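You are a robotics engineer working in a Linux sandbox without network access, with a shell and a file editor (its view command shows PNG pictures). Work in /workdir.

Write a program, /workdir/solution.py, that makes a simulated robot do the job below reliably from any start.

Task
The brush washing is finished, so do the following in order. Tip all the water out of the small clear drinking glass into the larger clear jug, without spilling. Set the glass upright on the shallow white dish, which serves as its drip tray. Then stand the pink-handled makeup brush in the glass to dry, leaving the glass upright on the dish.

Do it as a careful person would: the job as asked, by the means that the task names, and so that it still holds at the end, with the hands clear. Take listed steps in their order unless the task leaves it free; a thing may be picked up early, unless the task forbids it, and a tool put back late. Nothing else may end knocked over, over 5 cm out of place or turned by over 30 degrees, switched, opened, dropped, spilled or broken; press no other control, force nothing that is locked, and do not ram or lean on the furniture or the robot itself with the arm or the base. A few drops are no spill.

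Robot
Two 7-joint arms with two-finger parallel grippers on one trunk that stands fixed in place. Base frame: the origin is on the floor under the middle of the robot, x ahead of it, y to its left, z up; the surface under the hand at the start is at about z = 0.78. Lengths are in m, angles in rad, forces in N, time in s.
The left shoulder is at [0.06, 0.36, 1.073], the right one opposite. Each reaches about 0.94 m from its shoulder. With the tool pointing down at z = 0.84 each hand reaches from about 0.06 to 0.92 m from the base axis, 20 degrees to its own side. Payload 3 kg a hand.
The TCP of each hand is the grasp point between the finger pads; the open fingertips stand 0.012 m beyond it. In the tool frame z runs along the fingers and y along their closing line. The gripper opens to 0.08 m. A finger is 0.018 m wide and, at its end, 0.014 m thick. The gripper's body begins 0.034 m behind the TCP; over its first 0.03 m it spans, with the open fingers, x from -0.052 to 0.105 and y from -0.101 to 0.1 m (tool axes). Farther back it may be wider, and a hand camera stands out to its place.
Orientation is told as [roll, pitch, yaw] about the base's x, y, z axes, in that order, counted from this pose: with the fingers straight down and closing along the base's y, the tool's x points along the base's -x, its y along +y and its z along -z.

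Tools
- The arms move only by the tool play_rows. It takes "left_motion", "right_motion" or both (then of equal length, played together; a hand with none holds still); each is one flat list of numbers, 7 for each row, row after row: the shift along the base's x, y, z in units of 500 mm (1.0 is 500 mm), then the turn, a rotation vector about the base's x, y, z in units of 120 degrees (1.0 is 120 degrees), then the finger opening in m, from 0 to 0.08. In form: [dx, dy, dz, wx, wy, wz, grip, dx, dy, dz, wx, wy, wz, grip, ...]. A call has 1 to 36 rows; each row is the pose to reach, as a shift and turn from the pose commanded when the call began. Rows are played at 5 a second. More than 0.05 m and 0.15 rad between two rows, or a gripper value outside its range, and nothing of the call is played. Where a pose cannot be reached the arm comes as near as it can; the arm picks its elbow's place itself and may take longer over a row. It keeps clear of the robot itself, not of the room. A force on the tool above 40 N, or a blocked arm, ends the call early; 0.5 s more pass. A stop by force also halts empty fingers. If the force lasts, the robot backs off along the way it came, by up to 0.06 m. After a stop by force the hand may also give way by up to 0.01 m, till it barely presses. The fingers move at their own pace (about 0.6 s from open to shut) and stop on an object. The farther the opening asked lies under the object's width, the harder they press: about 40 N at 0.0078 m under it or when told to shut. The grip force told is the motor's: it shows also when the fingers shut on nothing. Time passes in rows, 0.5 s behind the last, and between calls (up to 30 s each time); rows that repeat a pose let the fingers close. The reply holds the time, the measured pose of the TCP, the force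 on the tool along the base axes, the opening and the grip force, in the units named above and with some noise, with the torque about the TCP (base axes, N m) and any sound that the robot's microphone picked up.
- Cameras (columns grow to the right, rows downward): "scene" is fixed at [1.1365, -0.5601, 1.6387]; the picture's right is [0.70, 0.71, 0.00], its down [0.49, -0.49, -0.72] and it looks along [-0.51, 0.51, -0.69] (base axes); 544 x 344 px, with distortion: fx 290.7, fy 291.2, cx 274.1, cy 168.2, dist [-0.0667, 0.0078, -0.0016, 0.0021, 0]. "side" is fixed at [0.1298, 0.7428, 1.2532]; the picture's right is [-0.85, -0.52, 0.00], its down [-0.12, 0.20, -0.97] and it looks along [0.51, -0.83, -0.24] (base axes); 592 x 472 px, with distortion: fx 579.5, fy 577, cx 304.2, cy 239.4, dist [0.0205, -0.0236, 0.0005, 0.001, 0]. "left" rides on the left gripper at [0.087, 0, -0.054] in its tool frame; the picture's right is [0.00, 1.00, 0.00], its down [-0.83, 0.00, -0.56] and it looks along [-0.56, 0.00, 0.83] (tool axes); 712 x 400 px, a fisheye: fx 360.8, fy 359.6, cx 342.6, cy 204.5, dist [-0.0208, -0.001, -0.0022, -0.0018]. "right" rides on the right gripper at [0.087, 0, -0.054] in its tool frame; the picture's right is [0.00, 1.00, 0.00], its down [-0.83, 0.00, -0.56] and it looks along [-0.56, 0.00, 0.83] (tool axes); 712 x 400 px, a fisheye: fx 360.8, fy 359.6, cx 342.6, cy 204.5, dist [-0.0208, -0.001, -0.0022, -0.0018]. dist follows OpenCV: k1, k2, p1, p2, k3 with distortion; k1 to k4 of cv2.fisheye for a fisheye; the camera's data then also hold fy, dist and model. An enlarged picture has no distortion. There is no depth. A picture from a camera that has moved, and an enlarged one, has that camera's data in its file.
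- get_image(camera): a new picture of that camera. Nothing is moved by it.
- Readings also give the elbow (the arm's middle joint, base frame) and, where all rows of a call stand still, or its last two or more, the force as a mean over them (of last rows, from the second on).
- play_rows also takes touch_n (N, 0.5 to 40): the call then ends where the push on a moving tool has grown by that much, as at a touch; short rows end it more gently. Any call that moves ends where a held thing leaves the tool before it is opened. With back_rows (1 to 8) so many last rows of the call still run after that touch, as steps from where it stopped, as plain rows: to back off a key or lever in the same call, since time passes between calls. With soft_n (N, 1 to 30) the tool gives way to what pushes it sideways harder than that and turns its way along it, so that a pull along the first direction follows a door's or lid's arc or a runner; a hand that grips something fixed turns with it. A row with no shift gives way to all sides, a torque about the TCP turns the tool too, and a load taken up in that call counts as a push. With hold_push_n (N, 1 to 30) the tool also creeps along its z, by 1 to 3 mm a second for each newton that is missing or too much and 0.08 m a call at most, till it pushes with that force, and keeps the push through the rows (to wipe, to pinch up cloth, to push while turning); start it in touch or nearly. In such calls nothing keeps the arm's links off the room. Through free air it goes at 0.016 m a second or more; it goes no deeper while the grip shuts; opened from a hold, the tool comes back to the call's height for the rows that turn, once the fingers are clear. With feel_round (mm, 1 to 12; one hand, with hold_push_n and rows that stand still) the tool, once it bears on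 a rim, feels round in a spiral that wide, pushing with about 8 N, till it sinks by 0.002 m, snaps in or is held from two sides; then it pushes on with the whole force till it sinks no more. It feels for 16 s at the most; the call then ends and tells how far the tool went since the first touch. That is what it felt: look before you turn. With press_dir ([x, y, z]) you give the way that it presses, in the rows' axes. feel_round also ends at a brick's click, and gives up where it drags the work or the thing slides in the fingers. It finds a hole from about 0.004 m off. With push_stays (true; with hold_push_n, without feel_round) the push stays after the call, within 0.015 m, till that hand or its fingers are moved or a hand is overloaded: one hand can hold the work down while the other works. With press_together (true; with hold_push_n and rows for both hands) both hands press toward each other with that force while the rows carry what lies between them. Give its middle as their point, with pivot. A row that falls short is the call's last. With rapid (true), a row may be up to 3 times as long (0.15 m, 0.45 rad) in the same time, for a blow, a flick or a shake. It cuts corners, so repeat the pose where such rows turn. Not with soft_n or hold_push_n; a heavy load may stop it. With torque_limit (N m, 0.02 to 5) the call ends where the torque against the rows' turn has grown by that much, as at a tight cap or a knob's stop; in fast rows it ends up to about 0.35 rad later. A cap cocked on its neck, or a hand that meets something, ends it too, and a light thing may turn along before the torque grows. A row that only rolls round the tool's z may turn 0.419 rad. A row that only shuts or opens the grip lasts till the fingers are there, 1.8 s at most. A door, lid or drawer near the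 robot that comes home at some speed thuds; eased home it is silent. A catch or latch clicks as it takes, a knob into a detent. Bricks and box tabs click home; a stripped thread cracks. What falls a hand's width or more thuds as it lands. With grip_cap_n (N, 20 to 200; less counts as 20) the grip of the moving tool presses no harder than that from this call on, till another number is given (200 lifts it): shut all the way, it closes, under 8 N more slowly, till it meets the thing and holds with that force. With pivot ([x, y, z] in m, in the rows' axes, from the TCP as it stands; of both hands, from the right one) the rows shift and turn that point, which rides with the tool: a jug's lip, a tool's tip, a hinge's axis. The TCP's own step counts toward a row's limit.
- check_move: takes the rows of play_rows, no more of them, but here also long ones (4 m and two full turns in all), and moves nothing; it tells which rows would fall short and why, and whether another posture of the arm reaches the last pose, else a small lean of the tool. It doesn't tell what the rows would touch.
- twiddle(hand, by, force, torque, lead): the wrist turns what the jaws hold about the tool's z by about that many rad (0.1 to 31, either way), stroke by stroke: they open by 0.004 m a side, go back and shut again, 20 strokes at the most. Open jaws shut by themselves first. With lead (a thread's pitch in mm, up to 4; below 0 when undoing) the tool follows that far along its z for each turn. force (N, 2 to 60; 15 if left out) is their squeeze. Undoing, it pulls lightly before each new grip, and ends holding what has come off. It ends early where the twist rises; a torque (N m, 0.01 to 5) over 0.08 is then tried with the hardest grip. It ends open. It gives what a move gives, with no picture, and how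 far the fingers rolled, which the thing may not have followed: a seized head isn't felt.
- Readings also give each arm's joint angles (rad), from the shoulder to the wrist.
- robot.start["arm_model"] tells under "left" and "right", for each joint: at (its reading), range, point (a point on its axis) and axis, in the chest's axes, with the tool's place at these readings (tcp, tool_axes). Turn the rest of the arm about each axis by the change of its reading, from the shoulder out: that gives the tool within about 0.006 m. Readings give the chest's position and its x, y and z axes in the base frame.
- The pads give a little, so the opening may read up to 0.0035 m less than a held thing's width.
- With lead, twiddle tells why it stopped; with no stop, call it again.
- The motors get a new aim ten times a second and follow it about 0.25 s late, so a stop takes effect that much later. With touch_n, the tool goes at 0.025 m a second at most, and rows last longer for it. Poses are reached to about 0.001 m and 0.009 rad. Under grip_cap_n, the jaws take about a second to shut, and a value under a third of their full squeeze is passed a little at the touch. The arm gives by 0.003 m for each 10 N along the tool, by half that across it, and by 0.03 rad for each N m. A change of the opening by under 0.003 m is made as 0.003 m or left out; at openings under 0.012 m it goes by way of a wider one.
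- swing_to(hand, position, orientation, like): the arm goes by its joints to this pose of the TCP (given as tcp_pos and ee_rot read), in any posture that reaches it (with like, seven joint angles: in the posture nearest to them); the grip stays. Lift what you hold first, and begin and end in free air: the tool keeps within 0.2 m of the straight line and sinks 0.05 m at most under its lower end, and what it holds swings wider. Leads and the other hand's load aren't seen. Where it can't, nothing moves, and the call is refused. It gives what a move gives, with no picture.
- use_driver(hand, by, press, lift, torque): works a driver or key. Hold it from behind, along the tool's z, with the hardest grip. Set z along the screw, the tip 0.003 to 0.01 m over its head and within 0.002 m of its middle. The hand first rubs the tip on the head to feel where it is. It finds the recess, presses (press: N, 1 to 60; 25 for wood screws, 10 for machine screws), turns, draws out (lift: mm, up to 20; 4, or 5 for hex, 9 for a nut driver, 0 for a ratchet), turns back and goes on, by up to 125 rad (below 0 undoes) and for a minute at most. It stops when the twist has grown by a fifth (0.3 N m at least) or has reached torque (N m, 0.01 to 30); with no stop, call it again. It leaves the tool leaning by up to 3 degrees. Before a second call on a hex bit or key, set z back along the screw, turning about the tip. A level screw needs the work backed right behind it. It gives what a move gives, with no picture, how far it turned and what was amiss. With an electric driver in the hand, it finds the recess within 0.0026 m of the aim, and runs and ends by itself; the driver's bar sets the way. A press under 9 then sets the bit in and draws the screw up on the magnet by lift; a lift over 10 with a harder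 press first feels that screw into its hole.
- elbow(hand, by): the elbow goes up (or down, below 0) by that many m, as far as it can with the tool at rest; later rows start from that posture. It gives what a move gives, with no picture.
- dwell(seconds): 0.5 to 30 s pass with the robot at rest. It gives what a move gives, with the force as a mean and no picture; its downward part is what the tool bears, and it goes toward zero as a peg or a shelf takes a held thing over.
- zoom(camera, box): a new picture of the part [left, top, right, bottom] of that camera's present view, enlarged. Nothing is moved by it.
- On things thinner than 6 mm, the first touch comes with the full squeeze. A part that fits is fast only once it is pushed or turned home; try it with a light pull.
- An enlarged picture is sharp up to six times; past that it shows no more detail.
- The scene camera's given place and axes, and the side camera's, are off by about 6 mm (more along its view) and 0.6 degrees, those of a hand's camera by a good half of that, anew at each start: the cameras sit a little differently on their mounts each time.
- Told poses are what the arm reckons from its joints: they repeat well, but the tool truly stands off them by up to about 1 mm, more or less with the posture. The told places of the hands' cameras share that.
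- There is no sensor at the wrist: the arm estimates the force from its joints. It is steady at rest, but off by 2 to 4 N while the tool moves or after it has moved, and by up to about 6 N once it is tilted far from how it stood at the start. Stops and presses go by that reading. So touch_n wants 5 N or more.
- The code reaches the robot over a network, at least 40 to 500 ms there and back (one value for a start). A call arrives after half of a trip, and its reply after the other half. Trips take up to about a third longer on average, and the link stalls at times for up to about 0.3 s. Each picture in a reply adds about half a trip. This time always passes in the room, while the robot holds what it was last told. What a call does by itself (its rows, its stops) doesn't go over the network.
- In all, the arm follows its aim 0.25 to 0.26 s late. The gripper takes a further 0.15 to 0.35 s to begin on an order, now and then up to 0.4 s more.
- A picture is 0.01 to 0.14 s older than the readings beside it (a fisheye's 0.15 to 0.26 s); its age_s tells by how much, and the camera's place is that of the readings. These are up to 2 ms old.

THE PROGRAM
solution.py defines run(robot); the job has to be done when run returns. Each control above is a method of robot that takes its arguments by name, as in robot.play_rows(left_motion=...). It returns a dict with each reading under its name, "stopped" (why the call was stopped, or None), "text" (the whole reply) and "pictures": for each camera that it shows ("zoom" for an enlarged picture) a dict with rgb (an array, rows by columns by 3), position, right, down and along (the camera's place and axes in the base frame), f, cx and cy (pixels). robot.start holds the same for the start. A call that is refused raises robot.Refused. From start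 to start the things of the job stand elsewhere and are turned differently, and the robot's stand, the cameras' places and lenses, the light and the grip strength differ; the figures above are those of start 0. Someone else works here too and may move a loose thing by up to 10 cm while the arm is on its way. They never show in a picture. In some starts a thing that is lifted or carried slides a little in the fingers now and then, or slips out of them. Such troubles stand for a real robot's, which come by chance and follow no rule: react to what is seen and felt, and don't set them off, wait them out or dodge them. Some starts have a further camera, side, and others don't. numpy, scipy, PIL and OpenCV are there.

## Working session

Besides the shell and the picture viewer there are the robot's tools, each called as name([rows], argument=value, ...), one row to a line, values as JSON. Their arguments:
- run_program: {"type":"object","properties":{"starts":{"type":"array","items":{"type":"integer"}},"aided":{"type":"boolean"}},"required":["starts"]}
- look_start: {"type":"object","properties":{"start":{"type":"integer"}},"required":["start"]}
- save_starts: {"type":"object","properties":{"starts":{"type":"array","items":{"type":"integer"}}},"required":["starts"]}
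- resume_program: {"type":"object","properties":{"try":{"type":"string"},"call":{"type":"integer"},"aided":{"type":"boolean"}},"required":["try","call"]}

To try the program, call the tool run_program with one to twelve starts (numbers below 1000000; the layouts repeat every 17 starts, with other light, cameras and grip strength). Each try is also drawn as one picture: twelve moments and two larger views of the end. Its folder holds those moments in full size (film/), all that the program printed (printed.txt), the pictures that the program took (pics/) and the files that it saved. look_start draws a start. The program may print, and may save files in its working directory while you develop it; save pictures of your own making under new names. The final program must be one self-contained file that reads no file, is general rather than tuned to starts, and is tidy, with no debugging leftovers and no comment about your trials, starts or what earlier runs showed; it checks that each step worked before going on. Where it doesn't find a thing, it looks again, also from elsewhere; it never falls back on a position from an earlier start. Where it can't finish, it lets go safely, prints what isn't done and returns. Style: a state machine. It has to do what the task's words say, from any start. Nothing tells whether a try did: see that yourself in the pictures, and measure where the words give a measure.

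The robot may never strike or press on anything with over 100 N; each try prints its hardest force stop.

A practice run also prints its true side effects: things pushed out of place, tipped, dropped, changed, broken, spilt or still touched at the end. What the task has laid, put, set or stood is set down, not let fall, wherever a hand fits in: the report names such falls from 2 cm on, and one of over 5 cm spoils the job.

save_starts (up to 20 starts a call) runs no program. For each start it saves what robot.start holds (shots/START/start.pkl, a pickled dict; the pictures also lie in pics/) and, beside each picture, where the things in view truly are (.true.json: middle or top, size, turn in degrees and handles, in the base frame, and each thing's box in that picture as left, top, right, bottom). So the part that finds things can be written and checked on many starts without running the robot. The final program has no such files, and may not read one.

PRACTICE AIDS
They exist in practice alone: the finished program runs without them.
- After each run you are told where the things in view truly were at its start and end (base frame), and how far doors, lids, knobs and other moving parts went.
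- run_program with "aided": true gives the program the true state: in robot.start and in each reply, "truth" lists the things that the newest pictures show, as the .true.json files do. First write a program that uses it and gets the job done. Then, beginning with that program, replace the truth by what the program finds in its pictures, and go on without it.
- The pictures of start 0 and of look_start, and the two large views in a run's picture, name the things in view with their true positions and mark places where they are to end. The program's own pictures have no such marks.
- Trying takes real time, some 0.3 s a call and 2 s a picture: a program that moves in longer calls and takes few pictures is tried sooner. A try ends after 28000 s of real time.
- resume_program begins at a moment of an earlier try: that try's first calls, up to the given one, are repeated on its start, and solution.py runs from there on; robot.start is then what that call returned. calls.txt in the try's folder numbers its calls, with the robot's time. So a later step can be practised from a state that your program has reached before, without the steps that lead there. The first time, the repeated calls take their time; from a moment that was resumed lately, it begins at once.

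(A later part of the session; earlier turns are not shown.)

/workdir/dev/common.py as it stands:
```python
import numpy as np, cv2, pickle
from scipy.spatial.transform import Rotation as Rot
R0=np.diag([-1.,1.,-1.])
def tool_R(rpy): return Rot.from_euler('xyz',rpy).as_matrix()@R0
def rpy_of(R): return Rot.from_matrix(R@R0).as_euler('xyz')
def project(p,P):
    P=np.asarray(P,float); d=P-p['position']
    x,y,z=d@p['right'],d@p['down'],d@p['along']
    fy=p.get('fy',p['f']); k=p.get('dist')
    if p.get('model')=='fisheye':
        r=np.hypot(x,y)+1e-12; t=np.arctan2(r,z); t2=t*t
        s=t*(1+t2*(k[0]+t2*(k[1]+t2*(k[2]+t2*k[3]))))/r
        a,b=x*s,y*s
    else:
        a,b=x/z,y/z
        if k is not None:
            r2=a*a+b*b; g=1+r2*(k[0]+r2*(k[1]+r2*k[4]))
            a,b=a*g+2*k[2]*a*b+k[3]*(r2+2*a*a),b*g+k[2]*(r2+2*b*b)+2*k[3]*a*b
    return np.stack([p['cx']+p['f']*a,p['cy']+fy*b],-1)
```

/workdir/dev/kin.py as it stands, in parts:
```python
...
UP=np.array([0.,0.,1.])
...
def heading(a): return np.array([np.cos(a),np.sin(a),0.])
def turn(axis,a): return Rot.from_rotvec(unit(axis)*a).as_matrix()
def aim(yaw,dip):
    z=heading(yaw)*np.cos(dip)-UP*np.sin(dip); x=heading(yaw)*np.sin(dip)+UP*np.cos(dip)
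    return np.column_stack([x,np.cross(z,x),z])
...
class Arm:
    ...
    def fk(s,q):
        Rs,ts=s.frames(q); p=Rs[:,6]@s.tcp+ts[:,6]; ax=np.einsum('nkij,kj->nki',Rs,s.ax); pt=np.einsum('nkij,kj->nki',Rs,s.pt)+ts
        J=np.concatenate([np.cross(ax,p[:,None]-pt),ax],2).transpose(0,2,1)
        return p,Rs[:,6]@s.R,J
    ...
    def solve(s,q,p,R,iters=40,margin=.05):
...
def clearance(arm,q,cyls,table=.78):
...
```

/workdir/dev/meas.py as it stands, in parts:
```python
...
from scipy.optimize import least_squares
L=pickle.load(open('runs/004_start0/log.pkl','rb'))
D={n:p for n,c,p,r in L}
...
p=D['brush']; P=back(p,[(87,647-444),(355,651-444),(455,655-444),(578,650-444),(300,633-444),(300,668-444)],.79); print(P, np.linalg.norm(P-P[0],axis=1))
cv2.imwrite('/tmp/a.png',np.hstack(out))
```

```bash
cd /workdir; cat > dev/proto_base.py <<'EOF'
np.set_printoptions(precision=4,suppress=True,linewidth=200)
LOG=[]
class Bot:
    def __init__(s,robot):
        s.r=robot; s.now=dict(robot.start); s.grip={'left':.08,'right':.08}
        s.arm={h:Arm(robot.start['arm_model'][h],np.array(robot.start['chest position'])) for h in s.grip}
    def take(s,r): s.now.update(r); return r
    def pose(s,h): return np.array(s.now[h+'_tcp_pos']),tool_R(s.now[h+'_ee_rot'])
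    def q(s,h): return np.array(s.now[h+'_joint angles'])
    def show(s,h,tag):
        n=s.now; print(tag,'t',n['time'],n[h+'_tcp_pos'],'F',n[h+'_ft_force'],'w',n[h+'_grip_width'],n[h+'_grip_force'],'q',n[h+'_joint angles'],n['stopped'],[l for l in n['text'].split('\n') if not l.startswith(('left_','right_','chest','time','left joints','right joints'))])
    def rows(s,h,poses,**kw):
        for i in range(0,len(poses),36):
            p0,R0_=s.pose(h); flat=[]
            for p,R in poses[i:i+36]: flat+=[*((p-p0)/.5),*(Rot.from_matrix(R@R0_.T).as_rotvec()/np.radians(120)),s.grip[h]]
            r=s.take(s.r.play_rows(**{h+'_motion':[float(v) for v in flat]},**kw))
            if r['stopped']: break
        return r
    def glide(s,h,p,R=None,step=.025,**kw):
        p0,Q=s.pose(h); R=Q if R is None else R; w=Rot.from_matrix(R@Q.T).as_rotvec()
        n=max(1,int(np.ceil(max(np.linalg.norm(p-p0)/step,np.linalg.norm(w)/.09))))
        f=(1-np.cos(np.pi*np.arange(1,n+1)/n))/2
        return s.rows(h,[(p0+(p-p0)*k,Rot.from_rotvec(w*k).as_matrix()@Q) for k in f],**kw)
    def fingers(s,h,w,**kw):
        s.grip[h]=w; return s.rows(h,[s.pose(h)]*3,**kw)
    def swing(s,h,q):
        p,R,_=s.arm[h].fk(q)
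        return s.take(s.r.swing_to(hand=h,position=p[0].tolist(),orientation=rpy_of(R[0]).tolist(),like=list(map(float,q))))
    def snap(s,cam,name):
        r=s.take(s.r.get_image(camera=cam)); LOG.append((name,cam,r['pictures'][cam],{k:v for k,v in r.items() if k!='pictures'})); return r['pictures'][cam]
    def zoomat(s,cam,P,half,name):
        u,v=project(s.r.start['pictures'][cam],P); H,W=s.r.start['pictures'][cam]['rgb'].shape[:2]
        u=np.clip(u,half,W-half); v=np.clip(v,half*.75,H-half*.75)
        r=s.take(s.r.zoom(camera=cam,box=[int(u-half),int(v-half*.75),int(u+half),int(v+half*.75)])); LOG.append((name,'zoom',r['pictures']['zoom'],{k:v for k,v in r.items() if k!='pictures'}))
    def truth(s,name):
        return [t for t in s.now['truth'] if t['name']==name][0]
def best_posture(arm,p,R,cyl,near=None):
    rng=np.random.default_rng(0)
    q,e=arm.solve(rng.uniform(arm.lo,arm.hi,(150,7))*[.5,.7,.5,1,1,1,1],p,R,50,.1)
    fl,cl=clearance(arm,q,cyl); m=np.minimum(q-arm.lo,arm.hi-q).min(1)
    sc=np.minimum(np.minimum(fl,cl),.05)*20+np.minimum(m,.5)-.1*np.abs(q[:,[0,2]]).sum(1)
    if near is not None: sc-=.1*np.abs(q-near).sum(1)
    sc[e>1e-3]=-99; k=sc.argmax(); print('posture',q[k],fl[k],cl[k],m[k],sc[k]); return q[k]
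EOF
cat > dev/proto1.py <<'EOF'
def run(robot):
    try: go(robot)
    finally: pickle.dump(LOG,open('log.pkl','wb'))
def go(robot):
    b=Bot(robot); L=b.arm['left']
    g=np.array(b.truth('rinse glass')['centre']); J=b.truth('water jug'); h=heading(np.radians(J['yaw'])); j=np.array(J['centre'])-.0135*h; dish=np.array(b.truth('trinket dish')['centre'])
    cyl=[(*j[:2],.062,.925),(*(j+.09*h)[:2],.015,.925),(*(j-.06*h)[:2],.015,.925)]
    yaw=np.radians(-50); R=aim(yaw,.08); d=heading(yaw); H=.055
    G=np.r_[g[:2],.78+H]; p=G-.0055*d
    q=best_posture(L,p,R,cyl)
    qh,_=L.solve(q,p-.08*d+.15*UP,R)
    b.swing('right',b.arm['right'].solve(b.q('right'),np.array([.4,-.45,1.25]),tool_R([0,0,0]))[0][0])
    b.swing('left',qh[0]); b.show('left','hover'); print(qh); b.snap('left','hover')
    b.glide('left',p-.065*d,R); b.show('left','pre'); print(L.solve(qh,p-.065*d,R)[0]); b.glide('left',p-.065*d,R); b.snap('left','pre')
    b.glide('left',p,R,step=.01,touch_n=7); b.show('left','in'); b.snap('left','in'); print(b.truth('rinse glass'))
    b.fingers('left',0,grip_cap_n=40); b.show('left','shut'); b.snap('left','shut'); print(b.truth('rinse glass')); b.zoomat('side',G+[0,.08,0],130,'grasp')
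    b.glide('left',p+.19*UP,R); b.show('left','up'); b.snap('left','up'); print(b.truth('rinse glass'))
    lip=R.T@(np.r_[g[:2],.875]+.039*d-p)
    yaw2=np.radians(-90); d2=heading(yaw2); R2=aim(yaw2,.08)
    def pose(t):
        Q=turn(np.cross(UP,d2),t)@R2; hh=.018+max(0,min(.095*np.cos(t),.05/max(np.tan(t),1e-3)))
        return np.r_[j[:2],.925+hh]-.01*d2-Q@lip,Q
    b.glide('left',*pose(0)); b.show('left','over'); b.snap('left','over'); qs=b.q('left')
    last=0
    for deg in (45,70,80,90,105,120):
        ps=[pose(np.radians(t)) for t in np.arange(last+2.5,deg+.1,2.5)]; last=deg
        b.rows('left',ps); b.show('left','tilt%d'%deg)
        for P,Q in ps: qs,e=L.solve(qs,P,Q,3)
        print('   sim',qs,e); b.snap('left','tilt%d'%deg); print(b.truth('rinse glass'))
        if deg in (70,80,120): b.zoomat('side',j+[0,0,.08],130,'tilt%d'%deg)
    b.take(robot.dwell(seconds=2)); b.snap('left','drained'); print(b.now['truth'])
    b.rows('left',[pose(np.radians(t)) for t in np.arange(115,-1,-5)]); b.show('left','back'); b.snap('left','back'); print(b.now['truth'])
EOF
cat dev/common.py dev/kin.py dev/proto_base.py dev/proto1.py > solution.py
cat > dev/sheet.py <<'EOF'
import sys,pickle,cv2,numpy as np
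L=pickle.load(open(sys.argv[1]+'/log.pkl','rb')); sel=sys.argv[2].split(',') if len(sys.argv)>2 and sys.argv[2] else None; W=int(sys.argv[3]) if len(sys.argv)>3 else 480; n=int(sys.argv[4]) if len(sys.argv)>4 else 3
ims=[]
for name,c,p,r in L:
    if sel and name not in sel and c not in sel: continue
    im=p['rgb'][...,::-1]; H=W*400//712; s=min(W/im.shape[1],H/im.shape[0]); im=cv2.resize(im,None,fx=s,fy=s,interpolation=cv2.INTER_AREA); o=np.zeros((H,W,3),np.uint8); o[:im.shape[0],:im.shape[1]]=im[:H,:W]
    cv2.putText(o,name,(4,16),0,.55,(0,0,255),2); ims.append(o)
while len(ims)%n: ims.append(ims[0]*0)
cv2.imwrite('/tmp/a.png',np.vstack([np.hstack(ims[i:i+n]) for i in range(0,len(ims),n)]))
EOF
```

```text
(no output)
```

run_program(starts=[0], aided=true)

```text
start 0: the program ran to its end; ended at 52 s after 34 calls; force stops 0; side effects: rinse glass is still touched; picture: runs/005_start0/film.png
truly, at the start (base frame, m): rinse glass middle [0.704, 0.265, 0.828], turned 93.0 degrees; water jug middle [0.696, 0.081, 0.852], turned 10.0 degrees; trinket dish middle [0.578, -0.171, 0.792], turned 33.0 degrees; makeup brush middle [0.692, -0.426, 0.796], turned -162.0 degrees
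truly, at the end (base frame, m): rinse glass middle [0.682, 0.128, 0.99], turned 53.0 degrees; water jug middle [0.696, 0.081, 0.852], turned 10.0 degrees; trinket dish middle [0.578, -0.171, 0.792], turned 33.0 degrees; makeup brush middle [0.692, -0.426, 0.796], turned -162.0 degrees; polish cap middle [0.83, 0.12, 0.821], turned 90.0 degrees; nail polish middle [0.83, 0.12, 0.805], turned 90.0 degrees; lipstick cap middle [0.84, 0.28, 0.83], turned 90.0 degrees; lipstick cap middle [0.89, 0.2, 0.83], turned 90.0 degrees; polish cap middle [0.92, 0.1, 0.821], turned 110.0 degrees; lipstick middle [0.84, 0.28, 0.814], turned 90.0 degrees; lipstick middle [0.89, 0.2, 0.814], turned 90.0 degrees; nail polish middle [0.92, 0.1, 0.805], turned 110.0 degrees; makeup brush middle [0.89, -0.03, 0.796], turned 176.0 degrees; middle table drawer middle [0.719, 0.099, 0.671], slid to 0.0 (shut 0.0, open 0.33); lipstick cap middle [0.95, 0.31, 0.83], turned 90.0 degrees; lipstick middle [0.95, 0.31, 0.814], turned 90.0 degrees
truly, parts that move: middle table drawer slides from 0 (shut) to 330 (open) mm: 0 at the start, 0 to 0 on the way, 0 at the end; powder compact lid turns from 0 (shut) to 115 (open) degrees: -0 at the start, -0 to -0 on the way, -0 at the end
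3], 'now': -0.0, 'shut_open': [0.0, 115.0]}]
back t 51.5 [0.6826, 0.134, 0.9982] F [-3.5, -1.8, -1.2] w 0.071 39.4 q [0.058, 0.555, -0.016, 1.822, 1.555, 1.489, 0.761] None []
[{'name': 'rinse glass', 'centre': [0.682, 0.128, 0.99], 'size': [0.078, 0.074, 0.095], 'yaw': 53.0, 'tilt': 0, 'foot_top_z': [0.943, 1.038]}, {'name': 'water jug', 'centre': [0.696, 0.081, 0.852], 'size': [0.173, 0.12, 0.145], 'yaw': 10.0, 'tilt': 0, 'foot_top_z': [0.78, 0.925], 'handles': [[0.775, 0.095, 0.86]]}, {'name': 'trinket dish', 'centre': [0.578, -0.171, 0.792], 'size': [0.11, 0.11, 0.024], 'yaw': 33.0, 'tilt': 0, 'foot_top_z': [0.78, 0.804]}, {'name': 'makeup brush', 'centre': [0.692, -0.426, 0.796], 'size': [0.173, 0.031, 0.031], 'yaw': -162.0, 'tilt': 0, 'foot_top_z': [0.78, 0.811]}, {'name': 'polish cap', 'centre': [0.83, 0.12, 0.821], 'size': [0.019, 0.019, 0.068], 'yaw': 90.0, 'tilt': 0, 'foot_top_z': [0.787, 0.855]}, {'name': 'nail polish', 'centre': [0.83, 0.12, 0.805], 'size': [0.033, 0.033, 0.051], 'yaw': 90.0, 'tilt': 0, 'foot_top_z': [0.78, 0.831]}, {'name': 'lipstick cap', 'centre': [0.84, 0.28, 0.83], 'size': [0.021, 0.021, 0.044], 'yaw': 90.0, 'tilt': 0, 'foot_top_z': [0.808, 0.852]}, {'name': 'lipstick cap', 'centre': [0.89, 0.2, 0.83], 'size': [0.021, 0.021, 0.044], 'yaw': 90.0, 'tilt': 0, 'foot_top_z': [0.808, 0.852]}, {'name': 'polish cap', 'centre': [0.92, 0.1, 0.821], 'size': [0.019, 0.019, 0.068], 'yaw': 110.0, 'tilt': 0, 'foot_top_z': [0.787, 0.855]}, {'name': 'lipstick', 'centre': [0.84, 0.28, 0.814], 'size': [0.021, 0.021, 0.068], 'yaw': 90.0, 'tilt': 0, 'foot_top_z': [0.78, 0.848]}, {'name': 'lipstick', 'centre': [0.89, 0.2, 0.814], 'size': [0.021, 0.021, 0.068], 'yaw': 90.0, 'tilt': 0, 'foot_top_z': [0.78, 0.848]}, {'name': 'nail polish', 'centre': [0.92, 0.1,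 0.805], 'size': [0.033, 0.033, 0.051], 'yaw': 110.0, 'tilt': 0, 'foot_top_z': [0.78, 0.831]}, {'name': 'makeup brush', 'centre': [0.89, -0.03, 0.796], 'size': [0.173, 0.031, 0.031], 'yaw': 176.0, 'tilt': 0, 'foot_top_z': [0.78, 0.811]}, {'name': 'middle table drawer', 'centre': [0.719, 0.099, 0.671], 'handles': [[0.513, 0.099, 0.69]], 'moves': 'slides', 'axis': [-1.0, 0.0, 0.0], 'now': 0.0, 'shut_open': [0.0, 0.33]}, {'name': 'lipstick cap', 'centre': [0.95, 0.31, 0.83], 'size': [0.021, 0.021, 0.044], 'yaw': 90.0, 'tilt': 0, 'foot_top_z': [0.808, 0.852]}, {'name': 'lipstick', 'centre': [0.95, 0.31, 0.814], 'size': [0.021, 0.021, 0.068], 'yaw': 90.0, 'tilt': 0, 'foot_top_z': [0.78, 0.848]}]
```

```bash
cd /workdir; cut -c1-210 runs/005_start0/printed.txt | head -60; python3 dev/sheet.py runs/005_start0 hover,pre,shut,grasp,over,tilt45,tilt70,tilt80,tilt90,drained,back 420 4
```

```text
posture [-0.1234  0.7138  0.036   2.035   2.1036  1.2577  0.3245] 0.07722171404663114 0.08674448158444732 0.7586903448989428 1.4840560648585486
hover t 6.5 [0.6494, 0.3309, 0.9852] F [-2.7, 0.6, -0.3] w 0.08 0.0 q [-0.204, 0.264, -0.017, 2.313, 1.943, 1.262, 0.531] None []
[[-0.2035  0.2602 -0.0172  2.3145  1.9433  1.2551  0.5275]]
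pre t 9.2 [0.6581, 0.3185, 0.8347] F [-2.8, 0.0, 0.6] w 0.08 0.1 q [-0.208, 0.656, 0.002, 2.159, 2.019, 1.335, 0.288] None []
[[-0.2004  0.6583 -0.0081  2.1551  2.0171  1.3457  0.2981]]
in t 14.2 [0.7003, 0.2694, 0.8352] F [-2.9, -0.2, 1.5] w 0.08 0.1 q [-0.147, 0.716, 0.059, 2.035, 2.1, 1.251, 0.318] None []
{'name': 'rinse glass', 'centre': [0.704, 0.265, 0.828], 'size': [0.078, 0.074, 0.095], 'yaw': 93.0, 'tilt': 0, 'foot_top_z': [0.78, 0.875]}
shut t 16.9 [0.7008, 0.2693, 0.8351] F [-2.4, 0.6, 1.1] w 0.071 40.4 q [-0.145, 0.716, 0.059, 2.033, 2.098, 1.244, 0.321] None []
{'name': 'rinse glass', 'centre': [0.704, 0.265, 0.828], 'size': [0.078, 0.074, 0.095], 'yaw': 93.0, 'tilt': 0, 'foot_top_z': [0.78, 0.875]}
up t 20.3 [0.7, 0.2689, 1.0254] F [-2.8, -1.2, -2.8] w 0.071 40.1 q [-0.147, 0.271, 0.089, 2.175, 2.028, 1.094, 0.607] None []
{'name': 'rinse glass', 'centre': [0.703, 0.265, 1.017], 'size': [0.078, 0.074, 0.095], 'yaw': 93.0, 'tilt': 0, 'foot_top_z': [0.97, 1.065]}
over t 23.2 [0.6833, 0.1333, 0.9969] F [-2.4, -1.8, -1.9] w 0.071 40.0 q [-0.073, 0.565, 0.14, 1.817, 1.494, 1.433, 0.764] None []
tilt45 t 28.1 [0.6831, 0.1485, 0.9974] F [-1.0, -1.8, -1.8] w 0.071 39.7 q [0.183, 0.37, 0.0, 1.841, 0.869, 0.983, 1.234] None []
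   sim [[ 0.1898  0.3731 -0.0079  1.8404  0.872   0.9891  1.23  ]] [0.]
{'name': 'rinse glass', 'centre': [0.683, 0.15, 0.988], 'size': [0.078, 0.074, 0.095], 'yaw': 43.0, 'tilt': 45, 'foot_top_z': [0.917, 1.059]}
tilt70 t 31.4 [0.6827, 0.1415, 0.9884] F [0.2, -0.6, -1.5] w 0.071 39.6 q [0.382, 0.387, -0.112, 1.784, 0.379, 0.939, 1.63] None []
   sim [[ 0.3922  0.383  -0.1218  1.7881  0.3815  0.9323  1.6287]] [0.]
{'name': 'rinse glass', 'centre': [0.682, 0.146, 0.981], 'size': [0.078, 0.074, 0.095], 'yaw': 24.0, 'tilt': 70, 'foot_top_z': [0.914, 1.047]}
tilt80 t 34.0 [0.6826, 0.136, 0.9894] F [-0.3, -0.2, -1.3] w 0.071 40.2 q [0.473, 0.405, -0.164, 1.742, 0.18, 0.974, 1.796] None []
   sim [[ 0.4774  0.4094 -0.1721  1.7365  0.1905  0.9796  1.7864]] [0.]
{'name': 'rinse glass', 'centre': [0.682, 0.142, 0.982], 'size': [0.078, 0.074, 0.095], 'yaw': 12.0, 'tilt': 80, 'foot_top_z': [0.921, 1.043]}
tilt90 t 36.6 [0.6828, 0.1291, 0.9878] F [-1.7, 0.5, -1.5] w 0.071 39.5 q [0.55, 0.452, -0.206, 1.665, 0.019, 1.061, 1.92] None []
   sim [[ 0.5593  0.4529 -0.2172  1.6655  0.0224  1.0611  1.9217]] [0.]
{'name': 'rinse glass', 'centre': [0.682, 0.136, 0.982], 'size': [0.078, 0.074, 0.095], 'yaw': 0.0, 'tilt': 90, 'foot_top_z': [0.928, 1.036]}
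tilt105 t 39.1 [0.6821, 0.1151, 0.9957] F [0.4, 0.6, -1.3] w 0.071 39.3 q [0.663, 0.541, -0.26, 1.51, -0.185, 1.257, 2.068] None []
   sim [[ 0.7672  0.5584 -0.3957  1.5123 -0.1124  1.2483  2.0263]] [0.]
{'name': 'rinse glass', 'centre': [0.682, 0.123, 0.992], 'size': [0.078, 0.074, 0.095], 'yaw': -19.0, 'tilt': 105, 'foot_top_z': [0.928, 1.056]}
tilt120 t 41.6 [0.6827, 0.1011, 1.0015] F [0.2, 2.2, -0.5] w 0.071 39.3 q [0.899, 0.717, -0.515, 1.318, -0.213, 1.461, 2.077] None []
   sim [[ 0.9814  0.75   -0.6417  1.3239 -0.1249  1.4455  2.0262]] [0.]
{'name': 'rinse glass', 'centre': [0.682, 0.11, 1.0], 'size': [0.078, 0.074, 0.095], 'yaw': -33.0, 'tilt': 120, 'foot_top_z': [0.93, 1.07]}
[{'name': 'rinse glass', 'centre': [0.682, 0.11, 1.0], 'size': [0.078, 0.074, 0.095], 'yaw': -33.0, 'tilt': 120, 'foot_top_z': [0.93, 1.07]}, {'name': 'water jug', 'centre': [0.696, 0.081, 0.852], 'size': [0.17
back t 51.5 [0.6826, 0.134, 0.9982] F [-3.5, -1.8, -1.2] w 0.071 39.4 q [0.058, 0.555, -0.016, 1.822, 1.555, 1.489, 0.761] None []
[{'name': 'rinse glass', 'centre': [0.682, 0.128, 0.99], 'size': [0.078, 0.074, 0.095], 'yaw': 53.0, 'tilt': 0, 'foot_top_z': [0.943, 1.038]}, {'name': 'water jug', 'centre': [0.696, 0.081, 0.852], 'size': [0.1
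```

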